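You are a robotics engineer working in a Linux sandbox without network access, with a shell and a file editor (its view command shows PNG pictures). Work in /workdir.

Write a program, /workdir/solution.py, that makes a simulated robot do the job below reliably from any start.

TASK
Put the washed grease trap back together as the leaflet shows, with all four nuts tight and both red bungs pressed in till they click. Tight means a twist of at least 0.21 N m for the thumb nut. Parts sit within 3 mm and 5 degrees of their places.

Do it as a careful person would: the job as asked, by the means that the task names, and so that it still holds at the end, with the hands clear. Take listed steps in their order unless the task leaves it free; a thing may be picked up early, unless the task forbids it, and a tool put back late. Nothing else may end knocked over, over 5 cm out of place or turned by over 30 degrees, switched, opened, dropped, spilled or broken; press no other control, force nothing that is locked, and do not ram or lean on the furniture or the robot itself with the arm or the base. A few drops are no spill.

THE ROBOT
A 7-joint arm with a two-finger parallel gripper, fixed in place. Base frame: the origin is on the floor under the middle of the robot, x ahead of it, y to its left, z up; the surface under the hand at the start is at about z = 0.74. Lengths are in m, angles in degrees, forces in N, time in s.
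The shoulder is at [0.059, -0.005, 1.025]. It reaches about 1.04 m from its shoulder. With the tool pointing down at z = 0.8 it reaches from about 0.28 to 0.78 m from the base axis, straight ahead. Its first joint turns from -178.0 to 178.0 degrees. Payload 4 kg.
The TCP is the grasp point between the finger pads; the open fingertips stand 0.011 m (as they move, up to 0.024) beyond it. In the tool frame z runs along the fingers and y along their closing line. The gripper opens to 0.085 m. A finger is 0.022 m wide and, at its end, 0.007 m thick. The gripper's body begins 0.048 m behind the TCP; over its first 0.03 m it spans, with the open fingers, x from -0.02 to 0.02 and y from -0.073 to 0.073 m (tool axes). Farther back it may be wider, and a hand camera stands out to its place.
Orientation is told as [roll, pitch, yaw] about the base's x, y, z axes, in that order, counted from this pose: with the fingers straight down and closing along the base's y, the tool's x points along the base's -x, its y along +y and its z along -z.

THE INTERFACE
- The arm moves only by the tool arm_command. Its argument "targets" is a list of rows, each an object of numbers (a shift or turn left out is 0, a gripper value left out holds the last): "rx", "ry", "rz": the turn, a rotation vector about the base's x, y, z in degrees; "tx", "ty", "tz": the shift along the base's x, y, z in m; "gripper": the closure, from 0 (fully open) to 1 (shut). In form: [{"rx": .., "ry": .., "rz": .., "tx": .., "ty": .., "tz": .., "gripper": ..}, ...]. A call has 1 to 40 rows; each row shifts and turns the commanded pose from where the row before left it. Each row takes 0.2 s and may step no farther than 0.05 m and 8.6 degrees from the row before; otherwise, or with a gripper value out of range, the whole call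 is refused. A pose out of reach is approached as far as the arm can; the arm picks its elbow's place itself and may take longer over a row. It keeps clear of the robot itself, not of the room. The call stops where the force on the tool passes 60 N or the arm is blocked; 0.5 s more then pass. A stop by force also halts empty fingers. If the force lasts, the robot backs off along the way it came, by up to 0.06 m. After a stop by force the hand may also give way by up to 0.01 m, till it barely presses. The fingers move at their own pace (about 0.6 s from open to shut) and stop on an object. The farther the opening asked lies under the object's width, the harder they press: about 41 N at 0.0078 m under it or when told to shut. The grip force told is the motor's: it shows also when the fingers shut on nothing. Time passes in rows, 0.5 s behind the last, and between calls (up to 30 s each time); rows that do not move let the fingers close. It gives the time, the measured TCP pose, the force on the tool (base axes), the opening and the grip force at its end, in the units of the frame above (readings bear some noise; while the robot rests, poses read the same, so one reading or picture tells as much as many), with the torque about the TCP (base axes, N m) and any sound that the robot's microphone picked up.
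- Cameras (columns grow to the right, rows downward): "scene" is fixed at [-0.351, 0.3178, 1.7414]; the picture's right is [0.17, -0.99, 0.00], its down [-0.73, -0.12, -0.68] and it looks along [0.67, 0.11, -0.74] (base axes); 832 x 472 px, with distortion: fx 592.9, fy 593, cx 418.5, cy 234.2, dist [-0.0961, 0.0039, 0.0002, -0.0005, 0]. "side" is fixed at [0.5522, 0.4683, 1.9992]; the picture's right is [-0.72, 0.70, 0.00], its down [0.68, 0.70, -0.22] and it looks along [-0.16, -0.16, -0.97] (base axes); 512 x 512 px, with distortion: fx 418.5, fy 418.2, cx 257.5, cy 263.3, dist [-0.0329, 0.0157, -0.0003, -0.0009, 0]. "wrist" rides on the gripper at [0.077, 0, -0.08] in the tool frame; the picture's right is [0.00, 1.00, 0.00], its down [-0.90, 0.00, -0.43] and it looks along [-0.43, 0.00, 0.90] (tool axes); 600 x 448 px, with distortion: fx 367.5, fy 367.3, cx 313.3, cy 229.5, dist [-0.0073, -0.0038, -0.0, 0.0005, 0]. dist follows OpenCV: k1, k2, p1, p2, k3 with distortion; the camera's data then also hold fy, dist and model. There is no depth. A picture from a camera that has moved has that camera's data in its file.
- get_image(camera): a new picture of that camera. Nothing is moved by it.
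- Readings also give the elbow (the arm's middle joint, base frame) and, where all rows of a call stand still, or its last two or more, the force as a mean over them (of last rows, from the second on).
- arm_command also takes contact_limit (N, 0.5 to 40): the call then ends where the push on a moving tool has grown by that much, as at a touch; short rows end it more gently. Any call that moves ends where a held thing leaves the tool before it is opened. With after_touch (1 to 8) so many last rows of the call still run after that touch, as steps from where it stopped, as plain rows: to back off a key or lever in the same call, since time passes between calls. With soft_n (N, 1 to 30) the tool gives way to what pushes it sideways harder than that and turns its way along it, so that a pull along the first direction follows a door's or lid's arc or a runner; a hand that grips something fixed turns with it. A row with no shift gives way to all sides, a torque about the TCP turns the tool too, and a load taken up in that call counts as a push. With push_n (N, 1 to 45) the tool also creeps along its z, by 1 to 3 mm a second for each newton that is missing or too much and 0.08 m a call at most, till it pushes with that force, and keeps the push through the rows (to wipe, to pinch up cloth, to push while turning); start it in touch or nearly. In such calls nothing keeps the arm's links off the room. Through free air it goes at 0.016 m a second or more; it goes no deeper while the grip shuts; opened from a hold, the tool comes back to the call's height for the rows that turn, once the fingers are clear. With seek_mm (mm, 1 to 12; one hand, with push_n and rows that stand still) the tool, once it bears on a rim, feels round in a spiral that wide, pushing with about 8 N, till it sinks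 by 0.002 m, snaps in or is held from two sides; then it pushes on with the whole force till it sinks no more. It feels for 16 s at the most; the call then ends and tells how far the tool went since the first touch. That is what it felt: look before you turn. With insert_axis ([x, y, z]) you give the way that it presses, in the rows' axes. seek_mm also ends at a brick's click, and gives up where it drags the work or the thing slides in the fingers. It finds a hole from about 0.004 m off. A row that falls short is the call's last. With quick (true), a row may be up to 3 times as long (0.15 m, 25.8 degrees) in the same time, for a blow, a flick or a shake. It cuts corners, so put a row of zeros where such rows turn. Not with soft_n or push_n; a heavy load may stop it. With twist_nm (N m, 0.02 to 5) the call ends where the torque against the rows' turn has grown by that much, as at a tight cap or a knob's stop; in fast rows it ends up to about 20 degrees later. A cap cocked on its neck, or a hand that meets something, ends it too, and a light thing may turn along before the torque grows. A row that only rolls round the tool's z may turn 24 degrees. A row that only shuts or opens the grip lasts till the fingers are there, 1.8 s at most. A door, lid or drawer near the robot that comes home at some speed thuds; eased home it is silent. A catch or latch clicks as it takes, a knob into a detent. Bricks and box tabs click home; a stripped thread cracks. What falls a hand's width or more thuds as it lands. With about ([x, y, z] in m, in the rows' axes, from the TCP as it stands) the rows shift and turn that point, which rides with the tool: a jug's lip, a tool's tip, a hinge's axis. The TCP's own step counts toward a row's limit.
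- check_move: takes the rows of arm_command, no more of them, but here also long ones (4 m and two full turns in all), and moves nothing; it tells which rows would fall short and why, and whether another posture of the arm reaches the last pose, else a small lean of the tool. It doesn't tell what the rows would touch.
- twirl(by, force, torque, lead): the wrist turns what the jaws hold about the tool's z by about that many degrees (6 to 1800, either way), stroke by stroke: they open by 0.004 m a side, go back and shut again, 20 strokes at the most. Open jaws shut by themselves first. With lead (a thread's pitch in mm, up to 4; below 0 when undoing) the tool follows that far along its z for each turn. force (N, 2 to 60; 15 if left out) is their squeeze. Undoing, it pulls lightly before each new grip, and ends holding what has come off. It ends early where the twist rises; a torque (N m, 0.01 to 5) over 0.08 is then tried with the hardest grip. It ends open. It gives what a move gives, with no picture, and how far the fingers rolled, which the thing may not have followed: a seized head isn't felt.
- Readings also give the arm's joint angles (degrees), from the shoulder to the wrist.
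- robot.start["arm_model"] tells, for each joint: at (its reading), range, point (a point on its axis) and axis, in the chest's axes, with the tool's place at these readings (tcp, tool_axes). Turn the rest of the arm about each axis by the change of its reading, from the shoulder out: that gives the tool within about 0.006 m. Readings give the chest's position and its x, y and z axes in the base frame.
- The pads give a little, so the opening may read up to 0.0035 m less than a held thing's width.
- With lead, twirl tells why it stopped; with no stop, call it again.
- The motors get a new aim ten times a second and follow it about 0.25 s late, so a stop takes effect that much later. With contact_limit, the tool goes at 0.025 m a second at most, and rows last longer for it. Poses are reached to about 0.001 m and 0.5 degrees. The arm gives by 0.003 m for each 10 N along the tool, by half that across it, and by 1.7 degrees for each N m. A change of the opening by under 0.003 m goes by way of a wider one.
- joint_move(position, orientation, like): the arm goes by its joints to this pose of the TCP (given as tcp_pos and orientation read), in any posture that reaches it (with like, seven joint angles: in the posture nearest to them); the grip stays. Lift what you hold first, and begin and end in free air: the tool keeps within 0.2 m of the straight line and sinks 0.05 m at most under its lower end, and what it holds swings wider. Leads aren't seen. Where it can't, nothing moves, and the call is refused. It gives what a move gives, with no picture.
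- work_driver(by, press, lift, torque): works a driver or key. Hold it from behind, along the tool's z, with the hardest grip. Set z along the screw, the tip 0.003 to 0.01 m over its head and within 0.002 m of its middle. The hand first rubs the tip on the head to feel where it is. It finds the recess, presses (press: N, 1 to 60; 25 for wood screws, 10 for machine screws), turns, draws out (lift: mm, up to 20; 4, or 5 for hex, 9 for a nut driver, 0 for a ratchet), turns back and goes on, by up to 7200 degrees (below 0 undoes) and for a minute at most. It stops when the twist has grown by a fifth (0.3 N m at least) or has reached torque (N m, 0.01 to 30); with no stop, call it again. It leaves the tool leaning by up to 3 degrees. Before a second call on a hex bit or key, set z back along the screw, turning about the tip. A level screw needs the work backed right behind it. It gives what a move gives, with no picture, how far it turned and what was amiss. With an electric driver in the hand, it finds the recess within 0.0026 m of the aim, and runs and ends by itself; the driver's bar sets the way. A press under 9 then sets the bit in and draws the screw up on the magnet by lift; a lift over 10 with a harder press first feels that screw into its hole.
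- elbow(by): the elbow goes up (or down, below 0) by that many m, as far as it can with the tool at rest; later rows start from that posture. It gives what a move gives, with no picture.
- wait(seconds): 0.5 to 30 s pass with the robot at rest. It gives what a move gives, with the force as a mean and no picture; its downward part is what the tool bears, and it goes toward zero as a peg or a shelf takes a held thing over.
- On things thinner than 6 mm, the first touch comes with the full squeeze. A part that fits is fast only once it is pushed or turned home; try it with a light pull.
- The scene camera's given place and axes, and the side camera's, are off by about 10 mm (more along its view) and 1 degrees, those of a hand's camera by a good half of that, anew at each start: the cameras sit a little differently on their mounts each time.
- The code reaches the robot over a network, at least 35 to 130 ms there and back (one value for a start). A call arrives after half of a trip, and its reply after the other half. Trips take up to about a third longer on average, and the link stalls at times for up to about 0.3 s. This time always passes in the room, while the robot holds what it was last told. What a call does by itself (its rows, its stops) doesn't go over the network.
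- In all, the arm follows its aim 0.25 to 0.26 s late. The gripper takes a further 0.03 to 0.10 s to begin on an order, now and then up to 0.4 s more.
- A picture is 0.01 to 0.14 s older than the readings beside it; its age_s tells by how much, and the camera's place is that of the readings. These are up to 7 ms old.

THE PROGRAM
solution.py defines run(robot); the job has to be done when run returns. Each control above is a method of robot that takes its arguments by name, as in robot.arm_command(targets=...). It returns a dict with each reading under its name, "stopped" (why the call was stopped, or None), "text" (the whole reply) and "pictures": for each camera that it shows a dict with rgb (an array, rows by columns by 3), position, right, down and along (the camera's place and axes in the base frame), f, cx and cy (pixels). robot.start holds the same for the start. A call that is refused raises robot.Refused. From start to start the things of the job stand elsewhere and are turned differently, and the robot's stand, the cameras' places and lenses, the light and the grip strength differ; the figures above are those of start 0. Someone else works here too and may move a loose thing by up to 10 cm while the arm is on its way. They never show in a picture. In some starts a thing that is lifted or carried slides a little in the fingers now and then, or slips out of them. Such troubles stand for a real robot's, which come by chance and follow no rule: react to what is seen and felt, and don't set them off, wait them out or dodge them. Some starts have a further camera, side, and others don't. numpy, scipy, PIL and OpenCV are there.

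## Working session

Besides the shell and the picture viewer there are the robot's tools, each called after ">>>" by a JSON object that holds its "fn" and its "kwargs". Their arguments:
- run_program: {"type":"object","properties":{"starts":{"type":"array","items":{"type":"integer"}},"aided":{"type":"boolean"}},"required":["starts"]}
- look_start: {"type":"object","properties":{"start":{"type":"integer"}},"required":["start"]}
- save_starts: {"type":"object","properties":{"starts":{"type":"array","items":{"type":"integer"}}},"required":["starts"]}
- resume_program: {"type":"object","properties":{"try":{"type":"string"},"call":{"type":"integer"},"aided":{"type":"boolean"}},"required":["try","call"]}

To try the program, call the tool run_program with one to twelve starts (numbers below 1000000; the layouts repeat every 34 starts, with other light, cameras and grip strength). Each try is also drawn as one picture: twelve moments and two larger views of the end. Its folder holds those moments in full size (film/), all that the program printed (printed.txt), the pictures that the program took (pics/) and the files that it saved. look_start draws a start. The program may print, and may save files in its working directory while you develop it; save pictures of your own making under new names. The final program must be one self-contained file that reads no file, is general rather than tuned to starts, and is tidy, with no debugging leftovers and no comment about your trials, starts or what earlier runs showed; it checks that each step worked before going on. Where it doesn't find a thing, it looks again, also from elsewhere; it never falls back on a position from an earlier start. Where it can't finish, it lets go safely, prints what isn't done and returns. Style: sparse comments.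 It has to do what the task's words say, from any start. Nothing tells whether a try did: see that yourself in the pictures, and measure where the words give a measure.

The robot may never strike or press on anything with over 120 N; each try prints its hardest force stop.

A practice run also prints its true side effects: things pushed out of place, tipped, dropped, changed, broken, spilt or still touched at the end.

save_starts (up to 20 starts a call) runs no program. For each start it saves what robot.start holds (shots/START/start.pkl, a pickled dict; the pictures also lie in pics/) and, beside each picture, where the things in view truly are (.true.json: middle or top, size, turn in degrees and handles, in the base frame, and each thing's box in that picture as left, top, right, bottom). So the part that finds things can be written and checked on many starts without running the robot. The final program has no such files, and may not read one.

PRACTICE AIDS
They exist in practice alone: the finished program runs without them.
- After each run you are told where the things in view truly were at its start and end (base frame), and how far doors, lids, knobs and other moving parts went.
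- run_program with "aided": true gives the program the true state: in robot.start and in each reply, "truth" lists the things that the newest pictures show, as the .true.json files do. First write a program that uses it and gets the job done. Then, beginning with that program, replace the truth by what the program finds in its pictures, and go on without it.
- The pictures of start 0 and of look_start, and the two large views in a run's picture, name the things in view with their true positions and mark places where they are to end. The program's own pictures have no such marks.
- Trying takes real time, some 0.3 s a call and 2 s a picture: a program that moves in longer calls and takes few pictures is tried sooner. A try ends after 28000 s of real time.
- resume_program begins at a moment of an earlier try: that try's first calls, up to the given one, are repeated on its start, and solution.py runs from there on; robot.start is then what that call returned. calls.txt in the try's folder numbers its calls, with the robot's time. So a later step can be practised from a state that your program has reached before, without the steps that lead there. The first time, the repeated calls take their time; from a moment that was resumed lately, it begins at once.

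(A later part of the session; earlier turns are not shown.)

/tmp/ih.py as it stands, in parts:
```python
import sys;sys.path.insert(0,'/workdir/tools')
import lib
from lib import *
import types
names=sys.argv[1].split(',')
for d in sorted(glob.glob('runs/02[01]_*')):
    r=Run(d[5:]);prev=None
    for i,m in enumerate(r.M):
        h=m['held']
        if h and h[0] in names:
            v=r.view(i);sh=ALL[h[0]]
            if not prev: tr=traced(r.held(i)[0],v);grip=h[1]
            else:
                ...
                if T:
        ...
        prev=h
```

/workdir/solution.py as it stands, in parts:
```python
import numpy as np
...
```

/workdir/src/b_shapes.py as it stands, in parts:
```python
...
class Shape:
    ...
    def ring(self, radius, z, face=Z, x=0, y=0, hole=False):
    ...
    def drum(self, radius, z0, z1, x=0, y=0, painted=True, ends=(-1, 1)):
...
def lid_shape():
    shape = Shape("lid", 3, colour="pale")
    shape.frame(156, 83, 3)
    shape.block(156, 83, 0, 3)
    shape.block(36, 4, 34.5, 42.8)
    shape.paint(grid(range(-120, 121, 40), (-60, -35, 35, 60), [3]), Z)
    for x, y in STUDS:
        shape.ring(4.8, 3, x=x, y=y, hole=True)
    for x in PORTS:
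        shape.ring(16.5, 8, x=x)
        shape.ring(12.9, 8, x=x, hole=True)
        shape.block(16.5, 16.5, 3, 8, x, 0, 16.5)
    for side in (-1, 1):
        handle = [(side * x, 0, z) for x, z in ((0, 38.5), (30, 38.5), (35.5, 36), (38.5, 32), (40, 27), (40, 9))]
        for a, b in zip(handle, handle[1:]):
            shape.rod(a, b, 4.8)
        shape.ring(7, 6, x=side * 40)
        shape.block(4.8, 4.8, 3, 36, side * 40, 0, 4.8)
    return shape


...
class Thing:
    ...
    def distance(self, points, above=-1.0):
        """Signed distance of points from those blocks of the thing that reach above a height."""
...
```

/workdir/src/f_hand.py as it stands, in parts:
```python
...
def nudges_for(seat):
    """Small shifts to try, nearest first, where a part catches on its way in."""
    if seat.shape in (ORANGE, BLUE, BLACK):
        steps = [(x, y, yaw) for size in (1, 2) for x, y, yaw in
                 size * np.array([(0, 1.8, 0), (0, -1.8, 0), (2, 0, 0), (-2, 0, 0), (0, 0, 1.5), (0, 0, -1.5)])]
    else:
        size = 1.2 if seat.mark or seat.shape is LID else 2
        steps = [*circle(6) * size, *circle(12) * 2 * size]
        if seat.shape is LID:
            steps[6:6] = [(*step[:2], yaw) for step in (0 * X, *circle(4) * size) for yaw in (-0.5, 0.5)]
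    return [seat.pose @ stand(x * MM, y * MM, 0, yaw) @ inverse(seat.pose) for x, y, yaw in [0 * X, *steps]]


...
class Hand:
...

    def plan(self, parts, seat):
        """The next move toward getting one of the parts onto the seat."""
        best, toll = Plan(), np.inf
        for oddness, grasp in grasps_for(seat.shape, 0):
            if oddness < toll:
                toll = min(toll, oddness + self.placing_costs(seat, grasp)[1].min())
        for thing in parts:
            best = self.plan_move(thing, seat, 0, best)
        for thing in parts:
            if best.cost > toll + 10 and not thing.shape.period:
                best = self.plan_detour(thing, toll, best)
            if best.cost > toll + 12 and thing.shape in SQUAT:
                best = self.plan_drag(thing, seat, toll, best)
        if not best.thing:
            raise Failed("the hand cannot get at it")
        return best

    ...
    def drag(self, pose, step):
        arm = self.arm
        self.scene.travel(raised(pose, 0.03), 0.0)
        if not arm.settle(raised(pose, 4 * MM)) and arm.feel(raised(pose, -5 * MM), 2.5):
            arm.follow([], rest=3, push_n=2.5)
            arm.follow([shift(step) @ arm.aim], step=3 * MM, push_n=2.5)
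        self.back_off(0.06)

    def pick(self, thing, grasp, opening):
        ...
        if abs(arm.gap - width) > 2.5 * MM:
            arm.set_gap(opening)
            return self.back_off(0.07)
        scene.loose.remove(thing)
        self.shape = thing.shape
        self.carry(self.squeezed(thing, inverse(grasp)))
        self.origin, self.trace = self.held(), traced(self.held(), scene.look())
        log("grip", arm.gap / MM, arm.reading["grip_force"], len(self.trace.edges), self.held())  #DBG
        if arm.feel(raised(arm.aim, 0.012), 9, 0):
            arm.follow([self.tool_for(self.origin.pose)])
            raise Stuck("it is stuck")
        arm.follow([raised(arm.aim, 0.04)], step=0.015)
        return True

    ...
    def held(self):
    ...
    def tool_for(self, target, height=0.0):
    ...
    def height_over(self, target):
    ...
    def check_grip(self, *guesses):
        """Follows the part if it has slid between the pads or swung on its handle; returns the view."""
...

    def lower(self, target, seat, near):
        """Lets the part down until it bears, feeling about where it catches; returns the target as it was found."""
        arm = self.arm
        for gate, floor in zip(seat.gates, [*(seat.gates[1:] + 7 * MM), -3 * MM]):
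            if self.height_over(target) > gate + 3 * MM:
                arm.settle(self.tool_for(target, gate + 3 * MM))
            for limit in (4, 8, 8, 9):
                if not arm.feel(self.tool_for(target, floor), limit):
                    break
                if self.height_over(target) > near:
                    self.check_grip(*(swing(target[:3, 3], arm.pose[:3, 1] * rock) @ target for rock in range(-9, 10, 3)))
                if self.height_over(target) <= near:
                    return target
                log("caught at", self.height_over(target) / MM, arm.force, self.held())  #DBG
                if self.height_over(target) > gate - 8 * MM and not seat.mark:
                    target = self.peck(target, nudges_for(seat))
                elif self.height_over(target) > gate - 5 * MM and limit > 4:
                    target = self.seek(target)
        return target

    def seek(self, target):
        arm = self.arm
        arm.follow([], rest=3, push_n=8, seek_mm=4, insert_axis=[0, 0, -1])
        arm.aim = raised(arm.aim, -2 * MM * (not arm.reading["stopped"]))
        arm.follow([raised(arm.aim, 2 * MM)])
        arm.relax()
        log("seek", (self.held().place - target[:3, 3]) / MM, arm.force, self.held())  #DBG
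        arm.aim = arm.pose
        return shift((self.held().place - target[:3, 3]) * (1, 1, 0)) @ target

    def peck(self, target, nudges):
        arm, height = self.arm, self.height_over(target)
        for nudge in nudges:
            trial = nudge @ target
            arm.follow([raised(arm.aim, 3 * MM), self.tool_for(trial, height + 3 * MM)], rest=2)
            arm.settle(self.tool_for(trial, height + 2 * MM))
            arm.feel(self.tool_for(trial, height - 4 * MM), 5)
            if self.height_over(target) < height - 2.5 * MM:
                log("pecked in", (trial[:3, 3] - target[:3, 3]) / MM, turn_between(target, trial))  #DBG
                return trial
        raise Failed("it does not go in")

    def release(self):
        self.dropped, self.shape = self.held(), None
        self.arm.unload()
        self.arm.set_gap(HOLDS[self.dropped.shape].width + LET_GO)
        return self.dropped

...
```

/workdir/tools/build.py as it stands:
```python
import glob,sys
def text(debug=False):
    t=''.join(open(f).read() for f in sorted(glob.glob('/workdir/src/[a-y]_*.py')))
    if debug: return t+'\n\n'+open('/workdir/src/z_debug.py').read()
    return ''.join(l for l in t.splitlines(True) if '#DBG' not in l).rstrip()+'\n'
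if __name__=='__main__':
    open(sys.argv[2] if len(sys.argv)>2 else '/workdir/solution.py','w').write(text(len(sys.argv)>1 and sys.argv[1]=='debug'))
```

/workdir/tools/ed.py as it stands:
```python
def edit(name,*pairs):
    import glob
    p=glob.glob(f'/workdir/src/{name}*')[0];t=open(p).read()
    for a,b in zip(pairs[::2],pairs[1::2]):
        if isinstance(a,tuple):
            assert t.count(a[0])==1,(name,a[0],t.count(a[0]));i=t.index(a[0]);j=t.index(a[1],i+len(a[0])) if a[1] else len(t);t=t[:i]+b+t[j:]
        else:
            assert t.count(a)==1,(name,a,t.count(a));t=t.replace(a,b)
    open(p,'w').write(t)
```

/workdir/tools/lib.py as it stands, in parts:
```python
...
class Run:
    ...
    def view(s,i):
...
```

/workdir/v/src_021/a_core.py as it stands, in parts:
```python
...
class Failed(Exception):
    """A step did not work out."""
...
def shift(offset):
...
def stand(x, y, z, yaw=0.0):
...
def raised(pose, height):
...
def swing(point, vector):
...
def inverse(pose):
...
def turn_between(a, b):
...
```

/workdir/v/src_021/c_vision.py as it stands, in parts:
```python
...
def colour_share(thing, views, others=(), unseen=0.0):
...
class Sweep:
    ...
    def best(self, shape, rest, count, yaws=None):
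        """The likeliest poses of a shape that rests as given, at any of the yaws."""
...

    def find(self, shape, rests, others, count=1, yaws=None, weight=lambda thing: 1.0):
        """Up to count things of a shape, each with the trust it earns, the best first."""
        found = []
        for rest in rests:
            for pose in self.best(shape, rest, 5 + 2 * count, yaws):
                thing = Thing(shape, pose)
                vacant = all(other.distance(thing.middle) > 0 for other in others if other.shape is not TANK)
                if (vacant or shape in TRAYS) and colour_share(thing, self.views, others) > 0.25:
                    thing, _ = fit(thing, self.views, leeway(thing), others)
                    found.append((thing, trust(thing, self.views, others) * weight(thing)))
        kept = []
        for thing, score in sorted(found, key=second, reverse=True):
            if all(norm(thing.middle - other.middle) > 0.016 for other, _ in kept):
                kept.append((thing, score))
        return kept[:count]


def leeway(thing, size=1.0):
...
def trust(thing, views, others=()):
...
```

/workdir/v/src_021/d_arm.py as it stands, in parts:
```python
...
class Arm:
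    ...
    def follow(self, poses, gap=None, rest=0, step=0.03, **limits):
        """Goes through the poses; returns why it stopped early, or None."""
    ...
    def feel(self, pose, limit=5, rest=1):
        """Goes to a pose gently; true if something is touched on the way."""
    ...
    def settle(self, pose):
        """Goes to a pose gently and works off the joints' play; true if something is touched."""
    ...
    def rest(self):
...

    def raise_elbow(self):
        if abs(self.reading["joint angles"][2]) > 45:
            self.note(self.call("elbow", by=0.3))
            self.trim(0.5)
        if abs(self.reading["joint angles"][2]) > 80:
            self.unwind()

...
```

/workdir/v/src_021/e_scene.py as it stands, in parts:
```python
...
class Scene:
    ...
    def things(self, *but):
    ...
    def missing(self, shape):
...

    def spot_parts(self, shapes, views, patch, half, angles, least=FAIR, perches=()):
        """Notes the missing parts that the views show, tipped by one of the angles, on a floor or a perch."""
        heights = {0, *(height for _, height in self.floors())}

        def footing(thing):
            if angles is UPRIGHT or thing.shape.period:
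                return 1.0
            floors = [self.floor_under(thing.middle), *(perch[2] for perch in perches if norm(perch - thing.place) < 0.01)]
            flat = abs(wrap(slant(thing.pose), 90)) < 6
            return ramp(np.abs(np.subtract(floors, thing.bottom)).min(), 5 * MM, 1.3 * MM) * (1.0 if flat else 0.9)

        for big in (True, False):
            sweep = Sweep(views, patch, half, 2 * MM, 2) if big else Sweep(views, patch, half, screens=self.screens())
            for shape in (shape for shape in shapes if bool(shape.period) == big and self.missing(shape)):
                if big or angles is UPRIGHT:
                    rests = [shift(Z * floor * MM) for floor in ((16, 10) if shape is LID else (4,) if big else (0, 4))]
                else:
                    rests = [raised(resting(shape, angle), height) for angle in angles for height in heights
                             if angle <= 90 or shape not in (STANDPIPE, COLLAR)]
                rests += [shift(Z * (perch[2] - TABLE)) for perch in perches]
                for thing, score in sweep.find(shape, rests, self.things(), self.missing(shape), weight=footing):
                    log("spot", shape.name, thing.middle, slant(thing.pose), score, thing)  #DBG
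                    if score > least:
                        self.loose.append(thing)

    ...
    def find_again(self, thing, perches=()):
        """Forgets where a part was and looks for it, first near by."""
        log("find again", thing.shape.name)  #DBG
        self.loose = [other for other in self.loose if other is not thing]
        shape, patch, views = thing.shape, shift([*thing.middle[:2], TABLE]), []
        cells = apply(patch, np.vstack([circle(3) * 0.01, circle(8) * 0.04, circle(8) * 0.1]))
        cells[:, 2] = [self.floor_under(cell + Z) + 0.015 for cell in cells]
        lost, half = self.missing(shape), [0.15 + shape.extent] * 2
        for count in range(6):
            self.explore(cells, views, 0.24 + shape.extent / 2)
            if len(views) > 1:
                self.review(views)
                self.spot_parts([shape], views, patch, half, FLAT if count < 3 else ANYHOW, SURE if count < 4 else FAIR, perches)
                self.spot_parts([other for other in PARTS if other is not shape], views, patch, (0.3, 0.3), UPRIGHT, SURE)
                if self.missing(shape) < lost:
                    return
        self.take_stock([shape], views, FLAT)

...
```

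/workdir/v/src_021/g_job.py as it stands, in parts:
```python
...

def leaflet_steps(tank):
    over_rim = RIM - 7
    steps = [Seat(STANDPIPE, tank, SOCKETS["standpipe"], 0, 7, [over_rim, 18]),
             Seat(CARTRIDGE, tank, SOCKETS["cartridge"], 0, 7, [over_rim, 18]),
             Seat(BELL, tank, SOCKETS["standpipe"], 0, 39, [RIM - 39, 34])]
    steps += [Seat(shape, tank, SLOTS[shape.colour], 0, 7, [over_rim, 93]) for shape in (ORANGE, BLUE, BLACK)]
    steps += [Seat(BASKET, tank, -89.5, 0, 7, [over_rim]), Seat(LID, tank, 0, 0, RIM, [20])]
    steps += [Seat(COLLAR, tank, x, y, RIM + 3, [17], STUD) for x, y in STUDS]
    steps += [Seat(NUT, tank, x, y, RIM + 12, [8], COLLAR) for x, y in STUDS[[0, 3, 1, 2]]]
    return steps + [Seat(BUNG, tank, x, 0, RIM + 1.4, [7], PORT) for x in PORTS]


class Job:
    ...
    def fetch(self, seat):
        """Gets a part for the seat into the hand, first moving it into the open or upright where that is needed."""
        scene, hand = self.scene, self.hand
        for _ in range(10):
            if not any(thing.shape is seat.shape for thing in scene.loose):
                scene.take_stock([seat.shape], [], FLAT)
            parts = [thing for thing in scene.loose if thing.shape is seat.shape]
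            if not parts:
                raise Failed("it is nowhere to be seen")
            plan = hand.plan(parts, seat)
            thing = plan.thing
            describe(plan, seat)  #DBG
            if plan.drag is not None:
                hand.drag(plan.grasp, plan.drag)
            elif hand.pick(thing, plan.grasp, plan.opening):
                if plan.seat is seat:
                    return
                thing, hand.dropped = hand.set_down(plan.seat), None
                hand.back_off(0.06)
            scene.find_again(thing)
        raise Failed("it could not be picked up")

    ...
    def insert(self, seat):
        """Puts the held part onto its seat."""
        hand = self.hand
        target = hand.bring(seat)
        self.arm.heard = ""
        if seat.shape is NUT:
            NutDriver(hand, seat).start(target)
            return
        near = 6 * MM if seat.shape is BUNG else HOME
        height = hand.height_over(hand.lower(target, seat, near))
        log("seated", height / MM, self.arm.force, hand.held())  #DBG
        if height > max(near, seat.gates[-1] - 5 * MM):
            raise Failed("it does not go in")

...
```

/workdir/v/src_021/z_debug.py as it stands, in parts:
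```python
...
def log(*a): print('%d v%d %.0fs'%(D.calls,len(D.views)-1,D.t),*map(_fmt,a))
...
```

View /workdir/v/a.png

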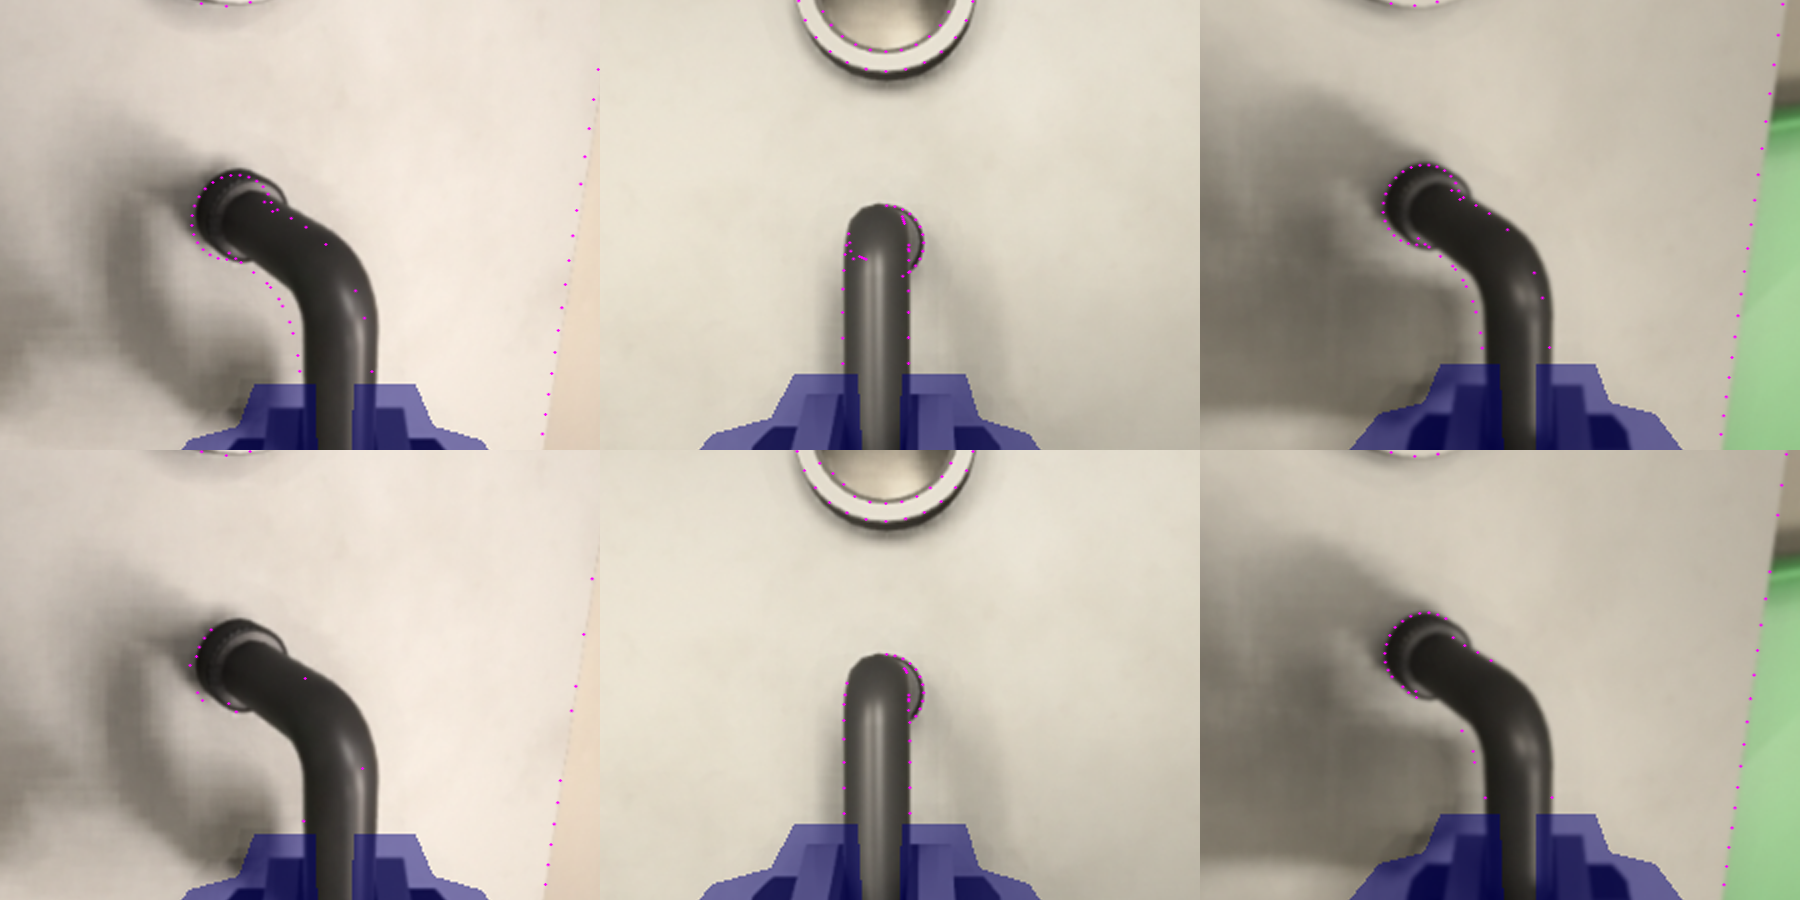

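```bash
cd /workdir; cat > /tmp/e.py <<'E'
import sys;sys.path.insert(0,'/workdir/tools')
from ed import edit
edit('b_','((0, 38.5), (30, 38.5), (35.5, 36), (38.5, 32), (40, 27), (40, 9))','((0, 38.5), (33, 38.5), (36.5, 37.6), (39, 35), (40, 31.5), (40, 9))',
'shape.ring(7, 6, x=side * 40)','shape.drum(7, 3, 7, side * 40, painted=False)')
edit('f_',
('    def lower(self, target, seat, near):','    def seek(self, target):'),
'''    def lower(self, target, seat, near):
        """Lets the part down until it bears, feeling about where it catches; returns the target as it was found."""
        arm = self.arm
        for gate, floor in zip(seat.gates, [*(seat.gates[1:] + 7 * MM), -3 * MM]):
            if self.height_over(target) > gate + 3 * MM:
                arm.settle(self.tool_for(target, gate + 3 * MM))
            trials = iter(nudges_for(seat) @ target)
            for limit in (4, 8, 8, 8, 9):
                if not arm.feel(self.tool_for(target, floor), limit):
                    break
                if self.height_over(target) > near:
                    across = arm.pose[:3, 1]
                    self.check_grip(*(swing(target[:3, 3], across * rock) @ target for rock in range(-9, 10, 3)))
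                if self.height_over(target) <= near:
                    return target
                log("caught at", self.height_over(target) / MM, self.rises(target).max() / MM, arm.force, self.held())  #DBG
                if not seat.mark and self.rises(target).max() > gate - 8 * MM:
                    target = self.peck(target, trials)
                elif self.height_over(target) > gate - 5 * MM and limit > 4:
                    target = self.seek(target)
        return target

''',
('    def peck(self, target, nudges):','    def release(self):'),
'''    def peck(self, target, trials):
        """Tries other targets until the part sinks; the lid stays cocked, so that its low end keeps its studs."""
        arm, rock = self.arm, turn_between(target, self.held().pose) * (1, 1, 0)
        cocked = swing(target[:3, 3], rock * (self.shape is LID))
        rises = self.rises(cocked @ target)
        height, lift = rises.max(), np.ptp(rises) + 3 * MM
        for trial in trials:
            arm.follow([raised(arm.aim, lift), self.tool_for(cocked @ trial, height + 3 * MM)], rest=2)
            arm.settle(self.tool_for(cocked @ trial, height + 2 * MM))
            arm.feel(self.tool_for(cocked @ trial, height - 4 * MM), 5)
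            if self.height_over(target) < height - 2.5 * MM:
                log("pecked in", (trial[:3, 3] - target[:3, 3]) / MM, turn_between(target, trial))  #DBG
                return trial
            lift = 3 * MM
        raise Failed("it does not go in")

''',
'''    return [seat.pose @ stand(x * MM, y * MM, 0, yaw) @ inverse(seat.pose) for x, y, yaw in [0 * X, *steps]]
''','''    return seat.pose @ [stand(x * MM, y * MM, 0, yaw) for x, y, yaw in [0 * X, *steps]] @ inverse(seat.pose)
''',
'''        if arm.feel(raised(arm.aim, 0.012), 9, 0):
''','''        if arm.feel(raised(arm.aim, 0.012), 9, 0) or (thing.shape in SQUAT and arm.bears(2.2)):
''',
'''            arm.follow([], rest=3, push_n=2.5)
            arm.follow([shift(step) @ arm.aim], step=3 * MM, push_n=2.5)
''','''            arm.follow([], rest=3, push_n=4)
            arm.follow([shift(step) @ arm.aim], step=3 * MM, push_n=4)
''',
'''    def plan(self, parts, seat):''','''    def plan(self, parts, seat, drags=0):''',
'''            if best.cost > toll + 12 and thing.shape in SQUAT:''','''            if best.cost > toll + 12 + 10 * drags and thing.shape in SQUAT:''',
)
edit('d_','''    def raise_elbow(self):''','''    def bears(self, weight):
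        if -self.force[2] > weight - 1:
            self.rest()
        return -self.force[2] > weight

    def raise_elbow(self):''')
edit('g_',
'''        scene, hand = self.scene, self.hand
        for _ in range(10):
''','''        scene, hand, drags = self.scene, self.hand, 0
        for _ in range(10):
            if self.arm.reading["t"] > PATIENCE:
                raise Failed("it is taking too long")
''',
'hand.plan(parts, seat)','hand.plan(parts, seat, drags)',
'''                hand.drag(plan.grasp, plan.drag)
''','''                hand.drag(plan.grasp, plan.drag)
                drags += 1
''',
'''        height = hand.height_over(hand.lower(target, seat, near))
        log("seated", height / MM, self.arm.force, hand.held())  #DBG
        if height > max(near, seat.gates[-1] - 5 * MM):
''','''        target = hand.lower(target, seat, near)
        log("seated", hand.height_over(target) / MM, self.arm.force, hand.held())  #DBG
        if hand.height_over(target) > near and hand.rises(target).max() > seat.gates[-1] - 4 * MM:
''',
'''def leaflet_steps(tank):''','''PATIENCE = 4000


def leaflet_steps(tank):''')
edit('c_',
'''    def find(self, shape, rests, others, count=1, yaws=None, weight=lambda thing: 1.0):''',
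'''    def find(self, shape, rests, others, count=1, yaws=None, weight=lambda thing: 1.0, hunches=()):''',
('''        for rest in rests:
            for pose in self.best(''','        kept = []'),
'''        for pose in itertools.chain(hunches, *(self.best(shape, rest, 5 + 2 * count, yaws) for rest in rests)):
            thing = Thing(shape, pose)
            vacant = all(other.distance(thing.middle) > 0 for other in others if other.shape not in (TANK, *TRAYS))
            if (vacant or shape in TRAYS) and colour_share(thing, self.views, others) > 0.25:
                thing, _ = fit(thing, self.views, leeway(thing), others)
                found.append((thing, trust(thing, self.views, others) * weight(thing)))
''')
edit('e_','least=FAIR, perches=()):','least=FAIR, perches=(), hunches=()):',
'''                for thing, score in sweep.find(shape, rests, self.things(), self.missing(shape), weight=footing):''',
'''                for thing, score in sweep.find(shape, rests, self.things(), self.missing(shape), None, footing, hunches):''',
'''                self.spot_parts([shape], views, patch, half, FLAT if count < 3 else ANYHOW, SURE if count < 4 else FAIR, perches)
''','''                angles, least = FLAT if count < 3 else ANYHOW, SURE if count < 4 else FAIR
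                self.spot_parts([shape], views, patch, half, angles, least, perches, [thing.pose])
''')
E
python3 /tmp/e.py; python3 /tmp/ih.py lid; python3 tools/build.py debug; python3 tools/lint.py | head -30
```

```text
020_start10 76 lid SLID 0.45 0.62 [ 0.1 -1.4 -1.6] slant 1.7 true 3 0.6s
020_start7 80 lid      0.77 0.77 [ 1.  -1.2  0.3] slant 0.2 true 0 0.9s
021_start27 61 lid SLID 0.66 0.84 [ 0.2 -0.1  0.4] slant 2.0 true 2 0.8s
021_start6 59 lid SLID 0.68 0.82 [-0.8 -0.9  0.3] slant 2.4 true 2 0.7s
021_start9 60 lid SLID 0.56 0.85 [ 0.3 -0.1 -0.1] slant 2.7 true 3 0.9s
021_start9 61 lid SLID 0.43 0.87 [-0.1 -0.6 -0.4] slant 3.5 true 4 0.9s
021_start9 62 lid SLID 0.58 0.85 [-0.2 -0.4 -0.5] slant 3.4 true 4 1.0s
021_start9 63 lid SLID 0.68 0.86 [-0.5 -0.4 -0.4] slant 3.5 true 4 0.9s
shadow hy .Shape.frame
shadow hy .Shape.block
shadow hy .tray_shape
undefined self .Scene.top
unused def run
unused run
lines 2084 long [1016, 1027, 1240, 1272, 1285, 1315, 1354, 1448, 1453, 1482, 1555, 1574, 1814, 1824, 1850, 1854]
```

```bash
cd /workdir; cat > /tmp/b.py <<'E'
import sys;sys.path.insert(0,'/workdir/tools')
from lib import *
import re
for d in sorted(glob.glob('runs/02[01]_*')):
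    r=Run(d[5:]);txt=open(d+'/printed.txt').read()
    V=[r.view(i) for i in range(11)];T=r.things(12 if len(r.things(12))>10 else 16);lid=[t for t in T if t.shape is LID][0];O=[t for t in T if t is not lid]
    s,_=fit(lid,V,leeway(lid),O);o=[re.search(r'spot lid .*\] \S+ (\S+)',txt).group(1),'%.2f'%trust(s,V,O)]
    for m in re.findall(r'v(\d+) \S+ refine lid .*\] \S+ (\S+)',txt)[:3]:
        v=r.view(int(m[0]));s,sc=fit(s,[v],leeway(s),O,(8,4));t=[t for t in r.M[int(m[0])]['truth'] if 'lid' in t['name']][0];o+=['|',m[1],'%.2f'%sc,np.round((s.middle-t['centre'])*1000,1)]
    print(d[5:],*o)
E
python3 /tmp/b.py; python3 /tmp/ih.py "orange baffle,blue baffle,black baffle,bell,standpipe,cartridge,collar,nut" | cut -c1-100
```

```text
020_start10 0.809 0.77 | 0.789 0.73 [ 0.7  0.5 -0.2] | 0.69 0.74 [ 0.5  0.5 -0.3] | 0.766 0.73 [ 0.2 -0.4 -0.1]
020_start12 0.585 0.68 | 0.812 0.81 [ 0.2 -0.6  0.3] | 0.74 0.79 [ 0.1 -0.9  0.2] | 0.707 0.73 [-0.1 -0.7  0.5]
020_start14 0.774 0.76 | 0.743 0.76 [-0.1  0.   0.9] | 0.666 0.72 [-0.  -0.4  1. ] | 0.719 0.75 [ 0.2 -0.5  1.1]
020_start15 0.849 0.82 | 0.762 0.74 [ 0.3 -0.5  0.2] | 0.753 0.72 [ 0.4 -0.3 -0.1] | 0.711 0.66 [ 0.6 -0.5 -0. ]
020_start16 0.838 0.80 | 0.778 0.75 [-0.6  0.5  0.7] | 0.768 0.75 [-0.8  0.3  0.8] | 0.781 0.73 [-0.5  0.3  0.7]
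020_start17 0.754 0.74 | 0.732 0.72 [-0.7 -0.1  1.3] | 0.762 0.72 [-0.4 -0.   1.2] | 0.742 0.72 [-0.5 -0.3  1.3]
020_start19 0.862 0.83 | 0.752 0.76 [-0.2 -0.2  0.8] | 0.762 0.76 [-0.2 -0.1  0.6] | 0.818 0.75 [-0.3 -0.2  0.7]
020_start24 0.857 0.81 | 0.803 0.78 [-0.3 -0.9  1. ] | 0.765 0.75 [-0.2 -0.9  1.2] | 0.742 0.73 [ 0.  -1.1  1.4]
020_start29 0.846 0.84 | 0.803 0.79 [-0.   0.1  1.1] | 0.772 0.77 [-0.2  0.2  1.2] | 0.779 0.75 [0.1 0.  1.2]
020_start6 0.704 0.76 | 0.767 0.72 [ 0.4 -0.4  0.3] | 0.653 0.70 [ 0.5 -0.2 -0.1] | 0.775 0.70 [ 0.6 -0.2 -0. ]
020_start7 0.819 0.79 | 0.763 0.78 [ 0.3 -0.1  0.7] | 0.744 0.74 [ 0.4 -0.2  0.8] | 0.781 0.74 [ 0.5 -0.2  1. ]
020_start9 0.873 0.84 | 0.816 0.77 [ 0.  -0.6 -0.2] | 0.73 0.70 [-0.2 -0.3 -0.7] | 0.759 0.74 [ 0.2 -0.4 -0.4]
021_start20 0.771 0.76 | 0.696 0.69 [-0.1 -0.2 -0.4] | 0.668 0.63 [ 0.  -0.1 -0. ] | 0.708 0.63 [ 0.  -0.2  0.1]
021_start21 0.834 0.82 | 0.766 0.76 [0.5 0.1 0.6] | 0.762 0.75 [0.2 0.2 0.8] | 0.66 0.68 [0.6 0.2 0.8]
021_start23 0.842 0.82 | 0.767 0.77 [ 0.4 -0.3  0.3] | 0.751 0.74 [ 0.5 -0.5  0.6] | 0.8 0.75 [ 0.4 -0.1  0.6]
021_start25 0.841 0.82 | 0.785 0.77 [ 0.1 -0.4  0.6] | 0.778 0.78 [-0.  -0.4  0.8] | 0.72 0.71 [-0.1 -0.5  0.7]
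021_start27 0.839 0.82 | 0.788 0.73 [-0.2  0.7  1.1] | 0.765 0.72 [0.1 0.7 1.1] | 0.727 0.67 [0.3 0.6 1. ]
021_start28 0.82 0.81 | 0.753 0.77 [ 0.6 -0.4  0.4] | 0.727 0.73 [ 0.6 -0.8  0.2] | 0.755 0.71 [ 0.5 -0.7  0.4]
021_start30 0.744 0.73 | 0.759 0.76 [ 0.4 -0.9  0.8] | 0.753 0.73 [ 0.5 -0.9  1.2] | 0.735 0.69 [ 0.7 -1.1  1. ]
021_start31 0.781 0.76
021_start32 0.775 0.75 | 0.685 0.68 [-0.5 -0.   0.1] | 0.637 0.65 [-0.4 -0.2 -0. ] | 0.642 0.66 [-0.3 -0.2  0.1]
021_start33 0.828 0.79 | 0.706 0.72 [-0.2  0.3  0.2] | 0.724 0.72 [-0.3  0.2 -0.3] | 0.696 0.72 [-0.1  0.3 -0.1]
021_start6 0.746 0.77 | 0.68 0.68 [ 0.5 -0.1 -0. ] | 0.627 0.66 [ 0.3 -0.2 -0.1] | 0.62 0.68 [ 1.1 -0.2 -0.7]
021_start9 0.878 0.85 | 0.821 0.77 [-0.2 -0.3 -0.3] | 0.772 0.71 [-0.1 -0.6 -0.3] | 0.749 0.72 [ 0.1 -0.5 -0.1]
020_start10 136 nut      0.69 0.69 [-82.7 -81.2  32.1] slant 0.3 true 0 0.1s
020_start12 84 collar SLID 0.49 0.62 [ 0.  -0.1  1.6] slant 0.1 true 0 0.1s
020_start12 123 nut      0.86 0.86 [-51.8 -55.   33.7] slant 0.3 true 0 0.1s
020_start14 90 nut SLID 0.51 0.73 [ 0.2 -0.2  0.1] slant 0.5 true 2 0.1s
020_start14 107 nut      0.76 0.76 [109.7  53.7  31.3] slant 0.2 true 0 0.1s
020_start15 114 nut      0.76 0.76 [-42.2 -68.3  32.8] slant 0.1 true 0 0.1s
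020_start16 66 collar SLID 0.36 0.73 [-1.7  0.5 -1. ] slant 9.0 true 10 0.1s
020_start16 84 collar SLID 0.16 0.76 [-0.4 -0.2 -0.2] slant 0.2 true 0 0.1s
020_start16 102 nut SLID 0.63 0.76 [-0.6 -0.9  0.1] slant 0.0 true 1 0.1s
020_start16 109 nut SLID 0.55 0.81 [ 0.1 -0.2 -0.2] slant 0.2 true 0 0.1s
020_start16 118 nut      0.58 0.58 [-77.  -12.7  33.3] slant 0.3 true 0 0.1s
020_start17 15 standpipe      0.59 0.59 [ 0.9 -1.3  4.1] slant 0.4 true 0 0.1s
020_start17 16 standpipe      0.39 0.39 [ 1.5 -2.1  4.6] slant 0.1 true 0 0.1s
020_start17 17 standpipe      0.17 0.17 [ 1.1 -1.4  4.2] slant 0.1 true 0 0.1s
020_start17 18 standpipe      0.17 0.17 [ 1.2 -1.2  4.2] slant 0.1 true 0 0.1s
020_start17 19 standpipe      0.17 0.17 [ 1.3 -1.2  4.2] slant 0.1 true 0 0.1s
020_start17 101 nut SLID 0.47 0.75 [ 0.2 -0.3  0.4] slant 0.3 true 1 0.1s
020_start17 111 nut      0.78 0.78 [244.7  15.7 157.5] slant 0.3 true 0 0.1s
020_start19 74 collar SLID 0.14 0.80 [-0.6 -0.2  0.1] slant 0.2 true 1 0.1s
020_start19 80 collar SLID 0.66 0.85 [ 0.1 -0.7  0.9] slant 0.3 true 0 0.1s
020_start19 104 nut SLID 0.66 0.83 [ 0.1 -1.4 -0.1] slant 0.1 true 0 0.1s
020_start19 113 nut SLID 0.53 0.74 [108.5  45.8  33.4] slant 0.3 true 0 0.1s
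020_start24 21 cartridge SLID 0.58 0.72 [ 0.3 -0.3 -0.1] slant 0.3 true 0 0.2s
020_start24 90 collar SLID 0.47 0.74 [-0.2  0.3  1.4] slant 0.0 true 0 0.1s
020_start24 91 collar SLID 0.57 0.74 [-0.2  0.2  0.6] slant 0.1 true 1 0.1s
020_start24 97 nut      0.78 0.78 [368.9 310.2 163.4] slant 0.2 true 0 0.1s
020_start29 115 nut      0.59 0.59 [90.2 17.6 32.1] slant 0.2 true 0 0.1s
020_start7 15 standpipe SLID 0.46 0.78 [0.1 0.3 0.7] slant 0.4 true 0 0.2s
020_start7 120 nut      0.67 0.67 [ 307.  -116.9   32.2] slant 0.2 true 0 0.1s
021_start20 89 collar SLID 0.27 0.55 [-0.9 -0.6 -1.9] slant 9.2 true 15 0.1s
021_start20 132 nut      0.77 0.77 [ -80.2 -110.7   32. ] slant 0.1 true 0 0.1s
021_start21 29 bell SLID 0.24 0.67 [0.1 0.4 0.8] slant 0.2 true 0 0.1s
021_start21 68 collar SLID 0.15 0.76 [ 0.1 -0.1 -0.2] slant 0.2 true 0 0.1s
021_start21 107 nut      0.79 0.79 [311.2 -33.4  33.9] slant 0.3 true 0 0.1s
021_start23 22 cartridge      0.73 0.73 [ 1.3  0.8 -0.5] slant 0.0 true 0 0.2s
021_start23 117 nut      0.78 0.78 [ -75.1 -104.4   33. ] slant 0.1 true 0 0.1s
021_start25 15 standpipe      0.81 0.81 [ 1.2 -0.9  0.5] slant 0.1 true 0 0.1s
021_start25 69 collar SLID 0.07 0.77 [-0.3 -0.3  0.5] slant 3.7 true 1 0.1s
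021_start25 98 nut SLID 0.52 0.75 [ 0.4 -0.   0.6] slant 0.1 true 0 0.1s
021_start25 122 nut      0.63 0.63 [ -57.2 -119.6   32.9] slant 0.0 true 0 0.2s
021_start27 30 bell SLID 0.22 0.53 [-0.7  1.5  1.2] slant 2.7 true 0 0.2s
021_start27 109 nut SLID 0.56 0.70 [107.1  65.8  34. ] slant 0.1 true 0 0.1s
021_start27 116 nut SLID 0.67 0.80 [ 0.3 -0.1  0.1] slant 0.4 true 1 0.1s
021_start28 27 bell      0.58 0.58 [ 1.5 -1.2 -0.1] slant 0.1 true 0 0.1s
021_start28 96 nut      0.77 0.77 [ 304.9 -103.3   33.9] slant 0.4 true 0 0.1s
021_start30 67 collar SLID 0.19 0.75 [ 0.2 -0.8 -0.3] slant 0.2 true 0 0.1s
021_start30 87 collar SLID 0.56 0.69 [-1.3 -0.6 -0.3] slant 4.1 true 4 0.2s
021_start30 93 nut SLID 0.66 0.79 [ 0.7 -0.5 -0.4] slant 0.1 true 1 0.2s
021_start30 126 nut      0.66 0.66 [-256.7  118.7   32.3] slant 0.2 true 0 0.1s
021_start31 40 blue baffle SLID 0.54 0.83 [-0.3  0.9  1. ] slant 0.5 true 0 0.1s
021_start32 32 bell SLID 0.06 0.60 [ 0.9 -0.7 -4.1] slant 2.0 true 0 0.1s
021_start32 82 collar SLID 0.02 0.69 [-0.8  0.1 -0.6] slant 0.3 true 0 0.1s
021_start32 125 nut      0.82 0.82 [114.5  77.7  32.8] slant 0.0 true 0 0.1s
021_start33 78 collar SLID 0.65 0.78 [ 0.3  0.3 -0.2] slant 0.2 true 0 0.1s
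021_start6 119 nut      0.77 0.77 [-62.2 -96.8  32.8] slant 0.1 true 0 0.1s
021_start9 34 orange baffle SLID 0.43 0.79 [ 0.1  0.4 -1.9] slant 0.8 true 1 0.1s
```

>>> {"fn": "run_program", "kwargs": {"starts": [68,69,70,71,72,76,78,79,81,86,90,94], "aided": true}}

```text
start 68: the program ran to its end; ended at 1368 s after 664 calls; force stops 0; side effects: none; picture: runs/024_start68/film.png
truly, at the start (base frame, m): grease trap tank middle [0.516, 0.389, 0.808], turned 129.0 degrees; strainer basket middle [0.585, 0.015, 0.794], turned 135.0 degrees; slotted black baffle middle [0.685, 0.145, 0.795], turned 45.0 degrees; blue weir baffle middle [0.652, 0.112, 0.795], turned 45.0 degrees; orange outlet baffle middle [0.719, 0.179, 0.795], turned 45.0 degrees; enzyme cartridge middle [0.518, 0.058, 0.788], turned -142.0 degrees; white standpipe middle [0.492, -0.056, 0.773], turned 73.0 degrees; grey trap bell middle [0.718, -0.169, 0.773], turned 116.0 degrees; grease trap lid middle [0.215, 0.685, 0.777], turned 140.0 degrees; nylon collar middle [0.44, 0.289, 0.744], turned 118.0 degrees; nylon collar middle [0.463, 0.206, 0.744], turned -54.0 degrees; nylon collar middle [0.448, 0.167, 0.748], turned -90.0 degrees; nylon collar middle [0.409, 0.03, 0.744], turned 65.0 degrees; thumb nut middle [0.199, 0.351, 0.747], turned 134.0 degrees; thumb nut middle [0.435, 0.097, 0.751], turned 171.0 degrees; thumb nut middle [0.318, 0.135, 0.747], turned -3.0 degrees
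truly, at the end (base frame, m): grease trap tank middle [0.516, 0.389, 0.808], turned 129.0 degrees; strainer basket middle [0.573, 0.32, 0.797], turned 129.0 degrees; slotted black baffle middle [0.546, 0.354, 0.798], turned 129.0 degrees; blue weir baffle middle [0.514, 0.393, 0.798], turned 129.0 degrees; orange outlet baffle middle [0.485, 0.429, 0.798], turned 129.0 degrees; enzyme cartridge middle [0.529, 0.373, 0.791], turned -118.0 degrees; white standpipe middle [0.459, 0.458, 0.78], turned 176.0 degrees; grey trap bell middle [0.459, 0.459, 0.812], turned -154.0 degrees; grease trap lid middle [0.516, 0.39, 0.878], turned 129.0 degrees; nylon collar middle [0.383, 0.465, 0.864], turned -138.0 degrees; nylon collar middle [0.468, 0.535, 0.864], turned -132.0 degrees; nylon collar middle [0.649, 0.314, 0.864], turned 34.0 degrees; nylon collar middle [0.564, 0.244, 0.864], turned 60.0 degrees; thumb nut middle [0.649, 0.313, 0.876], turned -41.0 degrees; thumb nut middle [0.383, 0.465, 0.876], turned -107.0 degrees; thumb nut middle [0.468, 0.535, 0.876], turned 160.0 degrees
................................................................................................................................................................................................................................................................................................................................................................................................................................................................................................................................................................................................................................................................................................................................................................................................................................................................................................................................................................................................................................................................................................................................................................................................................................................................................................................................................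..................................................................................................................................................................................................................................................................................................................................................................................................................................................................................................................................................................................................................................................................................................................................................................................................................................................................................................................................................................................................................................................................................................................................................................................................
664 v136 1368s END left 0 real 1.57e+03 cpu 98.2

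start 69: the program ran to its end; ended at 1354 s after 666 calls; force stops 0; side effects: none; picture: runs/024_start69/film.png
truly, at the start (base frame, m): grease trap tank middle [0.562, 0.001, 0.808], turned 67.0 degrees; strainer basket middle [0.415, -0.298, 0.794], turned -4.0 degrees; slotted black baffle middle [0.545, -0.303, 0.795], turned -4.0 degrees; blue weir baffle middle [0.498, -0.3, 0.795], turned -4.0 degrees; orange outlet baffle middle [0.593, -0.306, 0.795], turned -4.0 degrees; enzyme cartridge middle [0.473, -0.535, 0.784], turned 94.0 degrees; white standpipe middle [0.415, -0.43, 0.777], turned 71.0 degrees; grey trap bell middle [0.322, -0.321, 0.777], turned -60.0 degrees; grease trap lid middle [0.619, 0.363, 0.777], turned -166.0 degrees; nylon collar middle [0.379, -0.064, 0.748], turned -38.0 degrees; nylon collar middle [0.307, -0.113, 0.748], turned 52.0 degrees; nylon collar middle [0.332, 0.08, 0.748], turned 165.0 degrees; nylon collar middle [0.372, -0.014, 0.748], turned -127.0 degrees; thumb nut middle [0.271, -0.042, 0.747], turned 150.0 degrees; thumb nut middle [0.325, 0.038, 0.751], turned 13.0 degrees; thumb nut middle [0.282, 0.22, 0.747], turned -47.0 degrees
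truly, at the end (base frame, m): grease trap tank middle [0.562, 0.001, 0.808], turned 67.0 degrees; strainer basket middle [0.528, -0.082, 0.797], turned 67.0 degrees; slotted black baffle middle [0.543, -0.041, 0.798], turned 67.0 degrees; blue weir baffle middle [0.563, 0.005, 0.798], turned 67.0 degrees; orange outlet baffle middle [0.581, 0.048, 0.798], turned 67.0 degrees; enzyme cartridge middle [0.554, -0.019, 0.791], turned 81.0 degrees; white standpipe middle [0.597, 0.082, 0.78], turned -172.0 degrees; grey trap bell middle [0.596, 0.083, 0.812], turned 57.0 degrees; grease trap lid middle [0.563, 0.002, 0.878], turned -113.0 degrees; nylon collar middle [0.668, 0.111, 0.864], turned 99.0 degrees; nylon collar middle [0.568, 0.154, 0.864], turned -94.0 degrees; nylon collar middle [0.455, -0.109, 0.864], turned 132.0 degrees; nylon collar middle [0.557, -0.151, 0.864], turned -149.0 degrees; thumb nut middle [0.668, 0.111, 0.876], turned -34.0 degrees; thumb nut middle [0.567, 0.154, 0.876], turned -64.0 degrees; thumb nut middle [0.557, -0.152, 0.876], turned 142.0 degrees
................................................................................................................................................................................................................................................................................................................................................................................................................................................................................................................................................................................................................................................................................................................................................................................................................................................................................................................................................................................................................................................................................................................................................................................................................................................................................................................................................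..................................................................................................................................................................................................................................................................................................................................................................................................................................................................................................................................................................................................................................................................................................................................................................................................................................................................................................................................................................................................................................................................................................................................................................................................
666 v129 1354s END left 0 real 1.53e+03 cpu 60.6

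start 70: the program ran to its end; ended at 4167 s after 812 calls; force stops 0; side effects: none; picture: runs/024_start70/film.png
truly, at the start (base frame, m): grease trap tank middle [0.498, 0.511, 0.808], turned 152.0 degrees; strainer basket middle [0.607, 0.078, 0.794], turned -43.0 degrees; slotted black baffle middle [0.65, 0.251, 0.795], turned 45.0 degrees; blue weir baffle middle [0.617, 0.218, 0.795], turned 45.0 degrees; orange outlet baffle middle [0.684, 0.285, 0.795], turned 45.0 degrees; enzyme cartridge middle [0.727, 0.384, 0.784], turned 109.0 degrees; white standpipe middle [0.482, 0.1, 0.777], turned -96.0 degrees; grey trap bell middle [0.895, 0.239, 0.773], turned -133.0 degrees; grease trap lid middle [0.177, 0.774, 0.777], turned -178.0 degrees; nylon collar middle [0.238, 0.441, 0.748], turned -31.0 degrees; nylon collar middle [0.375, 0.153, 0.744], turned -99.0 degrees; nylon collar middle [0.134, 0.397, 0.744], turned -62.0 degrees; nylon collar middle [0.197, 0.322, 0.744], turned 57.0 degrees; thumb nut middle [0.297, 0.36, 0.751], turned -112.0 degrees; thumb nut middle [0.331, 0.414, 0.751], turned 126.0 degrees; thumb nut middle [0.41, 0.335, 0.751], turned 20.0 degrees
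truly, at the end (base frame, m): grease trap tank middle [0.498, 0.51, 0.808], turned 152.0 degrees; strainer basket middle [0.577, 0.469, 0.797], turned -28.0 degrees; slotted black baffle middle [0.538, 0.488, 0.798], turned 152.0 degrees; blue weir baffle middle [0.495, 0.513, 0.798], turned 151.0 degrees; orange outlet baffle middle [0.453, 0.533, 0.798], turned 152.0 degrees; enzyme cartridge middle [0.516, 0.5, 0.791], turned 116.0 degrees; white standpipe middle [0.419, 0.553, 0.78], turned -138.0 degrees; grey trap bell middle [0.418, 0.553, 0.812], turned -56.0 degrees; grease trap lid middle [0.499, 0.511, 0.878], turned 152.0 degrees; nylon collar middle [0.598, 0.395, 0.864], turned -35.0 degrees; nylon collar middle [0.346, 0.53, 0.864], turned -73.0 degrees; nylon collar middle [0.65, 0.491, 0.864], turned -154.0 degrees; nylon collar middle [0.397, 0.627, 0.864], turned 166.0 degrees; thumb nut middle [0.65, 0.491, 0.876], turned 168.0 degrees; thumb nut middle [0.346, 0.53, 0.876], turned -45.0 degrees; thumb nut middle [0.598, 0.394, 0.876], turned -86.0 degrees
......................................................................................................................................................................................................................................................................................................................................................................................................................................................................................................................................................................................................................................................................................................................................................................................................................................................................................................................................................................................................................................................................................................................................................................................................................................................................................................................................................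........................................................................................................................................................................................................................................................................................................................................................................................................................................................................................................................................................................................................................................................................................................................................................................................................................................................................................................................................................................................................................................................................................................................................................................................
812 v224 4167s END left 3 real 5.85e+03 cpu 2.49e+03

start 71: the program ran to its end; ended at 1434 s after 760 calls; force stops 0; side effects: none; picture: runs/024_start71/film.png
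truly, at the start (base frame, m): grease trap tank middle [0.474, 0.476, 0.808], turned -28.0 degrees; strainer basket middle [0.571, 0.053, 0.794], turned 89.0 degrees; slotted black baffle middle [0.615, 0.216, 0.795], turned 45.0 degrees; blue weir baffle middle [0.581, 0.182, 0.795], turned 45.0 degrees; orange outlet baffle middle [0.649, 0.25, 0.795], turned 45.0 degrees; enzyme cartridge middle [0.81, 0.225, 0.784], turned 169.0 degrees; white standpipe middle [0.435, 0.077, 0.777], turned 154.0 degrees; grey trap bell middle [0.734, -0.009, 0.773], turned 36.0 degrees; grease trap lid middle [0.065, 0.677, 0.776], turned 129.0 degrees; nylon collar middle [0.326, 0.113, 0.744], turned 82.0 degrees; nylon collar middle [0.109, 0.327, 0.744], turned 115.0 degrees; nylon collar middle [0.252, 0.439, 0.744], turned 150.0 degrees; nylon collar middle [0.156, 0.384, 0.748], turned 81.0 degrees; thumb nut middle [0.244, 0.204, 0.747], turned 106.0 degrees; thumb nut middle [0.269, 0.298, 0.751], turned -175.0 degrees; thumb nut middle [0.343, 0.258, 0.751], turned -45.0 degrees
truly, at the end (base frame, m): grease trap tank middle [0.474, 0.476, 0.808], turned -28.0 degrees; strainer basket middle [0.395, 0.52, 0.797], turned 152.0 degrees; slotted black baffle middle [0.434, 0.499, 0.798], turned 152.0 degrees; blue weir baffle middle [0.477, 0.474, 0.798], turned 152.0 degrees; orange outlet baffle middle [0.519, 0.453, 0.798], turned 152.0 degrees; enzyme cartridge middle [0.455, 0.486, 0.791], turned -175.0 degrees; white standpipe middle [0.553, 0.433, 0.78], turned 109.0 degrees; grey trap bell middle [0.553, 0.434, 0.812], turned -77.0 degrees; grease trap lid middle [0.474, 0.478, 0.878], turned 152.0 degrees; nylon collar middle [0.574, 0.359, 0.864], turned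 86.0 degrees; nylon collar middle [0.375, 0.592, 0.864], turned 121.0 degrees; nylon collar middle [0.322, 0.496, 0.864], turned 147.0 degrees; nylon collar middle [0.626, 0.457, 0.864], turned 159.0 degrees; thumb nut middle [0.574, 0.36, 0.876], turned 1.0 degrees; thumb nut middle [0.626, 0.457, 0.876], turned -9.0 degrees; thumb nut middle [0.322, 0.496, 0.876], turned -145.0 degrees
........................................................................................................................................................................................................................................................................................................................................................................................................................................................................................................................................................................................................................................................................................................................................................................................................................................................................................................................................................................................................................................................................................................................................................................................................................................................................................................................................................................................................................................................................................................................................................................................................................................................................................................................................................................................................................................................................................................................................................................................................................................................................................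..........................................................................................................................................................................................................................................................................................................................................................................................................................................................
760 v144 1434s END left 0 real 1.64e+03 cpu 67.5

start 72: the program ran to its end; ended at 3187 s after 292 calls; force stops 0; side effects: none; picture: runs/024_start72/film.png
truly, at the start (base frame, m): grease trap tank middle [0.444, 0.492, 0.808], turned 72.0 degrees; strainer basket middle [0.489, 0.157, 0.794], turned 45.0 degrees; slotted black baffle middle [0.579, 0.251, 0.795], turned 45.0 degrees; blue weir baffle middle [0.546, 0.218, 0.795], turned 45.0 degrees; orange outlet baffle middle [0.613, 0.285, 0.795], turned 45.0 degrees; enzyme cartridge middle [0.702, 0.173, 0.788], turned 8.0 degrees; white standpipe middle [0.723, 0.093, 0.773], turned 92.0 degrees; grey trap bell middle [0.47, 0.054, 0.777], turned 130.0 degrees; grease trap lid middle [0.141, 0.703, 0.777], turned -14.0 degrees; nylon collar middle [0.212, 0.393, 0.748], turned -117.0 degrees; nylon collar middle [0.212, 0.499, 0.744], turned -44.0 degrees; nylon collar middle [0.183, 0.346, 0.748], turned -127.0 degrees; nylon collar middle [0.416, 0.017, 0.744], turned -50.0 degrees; thumb nut middle [0.31, 0.3, 0.751], turned 150.0 degrees; thumb nut middle [0.294, 0.151, 0.747], turned -60.0 degrees; thumb nut middle [0.099, 0.353, 0.747], turned 146.0 degrees
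truly, at the end (base frame, m): grease trap tank middle [0.444, 0.492, 0.808], turned 72.0 degrees; strainer basket middle [0.49, 0.157, 0.794], turned 45.0 degrees; slotted black baffle middle [0.579, 0.251, 0.795], turned 45.0 degrees; blue weir baffle middle [0.546, 0.218, 0.795], turned 45.0 degrees; orange outlet baffle middle [0.613, 0.285, 0.795], turned 45.0 degrees; enzyme cartridge middle [0.437, 0.472, 0.791], turned 15.0 degrees; white standpipe middle [0.472, 0.577, 0.78], turned 118.0 degrees; grey trap bell middle [0.393, 0.152, 0.771], turned -136.0 degrees; grease trap lid middle [0.141, 0.703, 0.777], turned -14.0 degrees; nylon collar middle [0.212, 0.393, 0.748], turned -117.0 degrees; nylon collar middle [0.212, 0.499, 0.744], turned -44.0 degrees; nylon collar middle [0.183, 0.346, 0.748], turned -127.0 degrees; nylon collar middle [0.416, 0.017, 0.744], turned -50.0 degrees; thumb nut middle [0.31, 0.3, 0.751], turned 150.0 degrees; thumb nut middle [0.294, 0.151, 0.747], turned -60.0 degrees; thumb nut middle [0.099, 0.353, 0.747], turned 146.0 degrees
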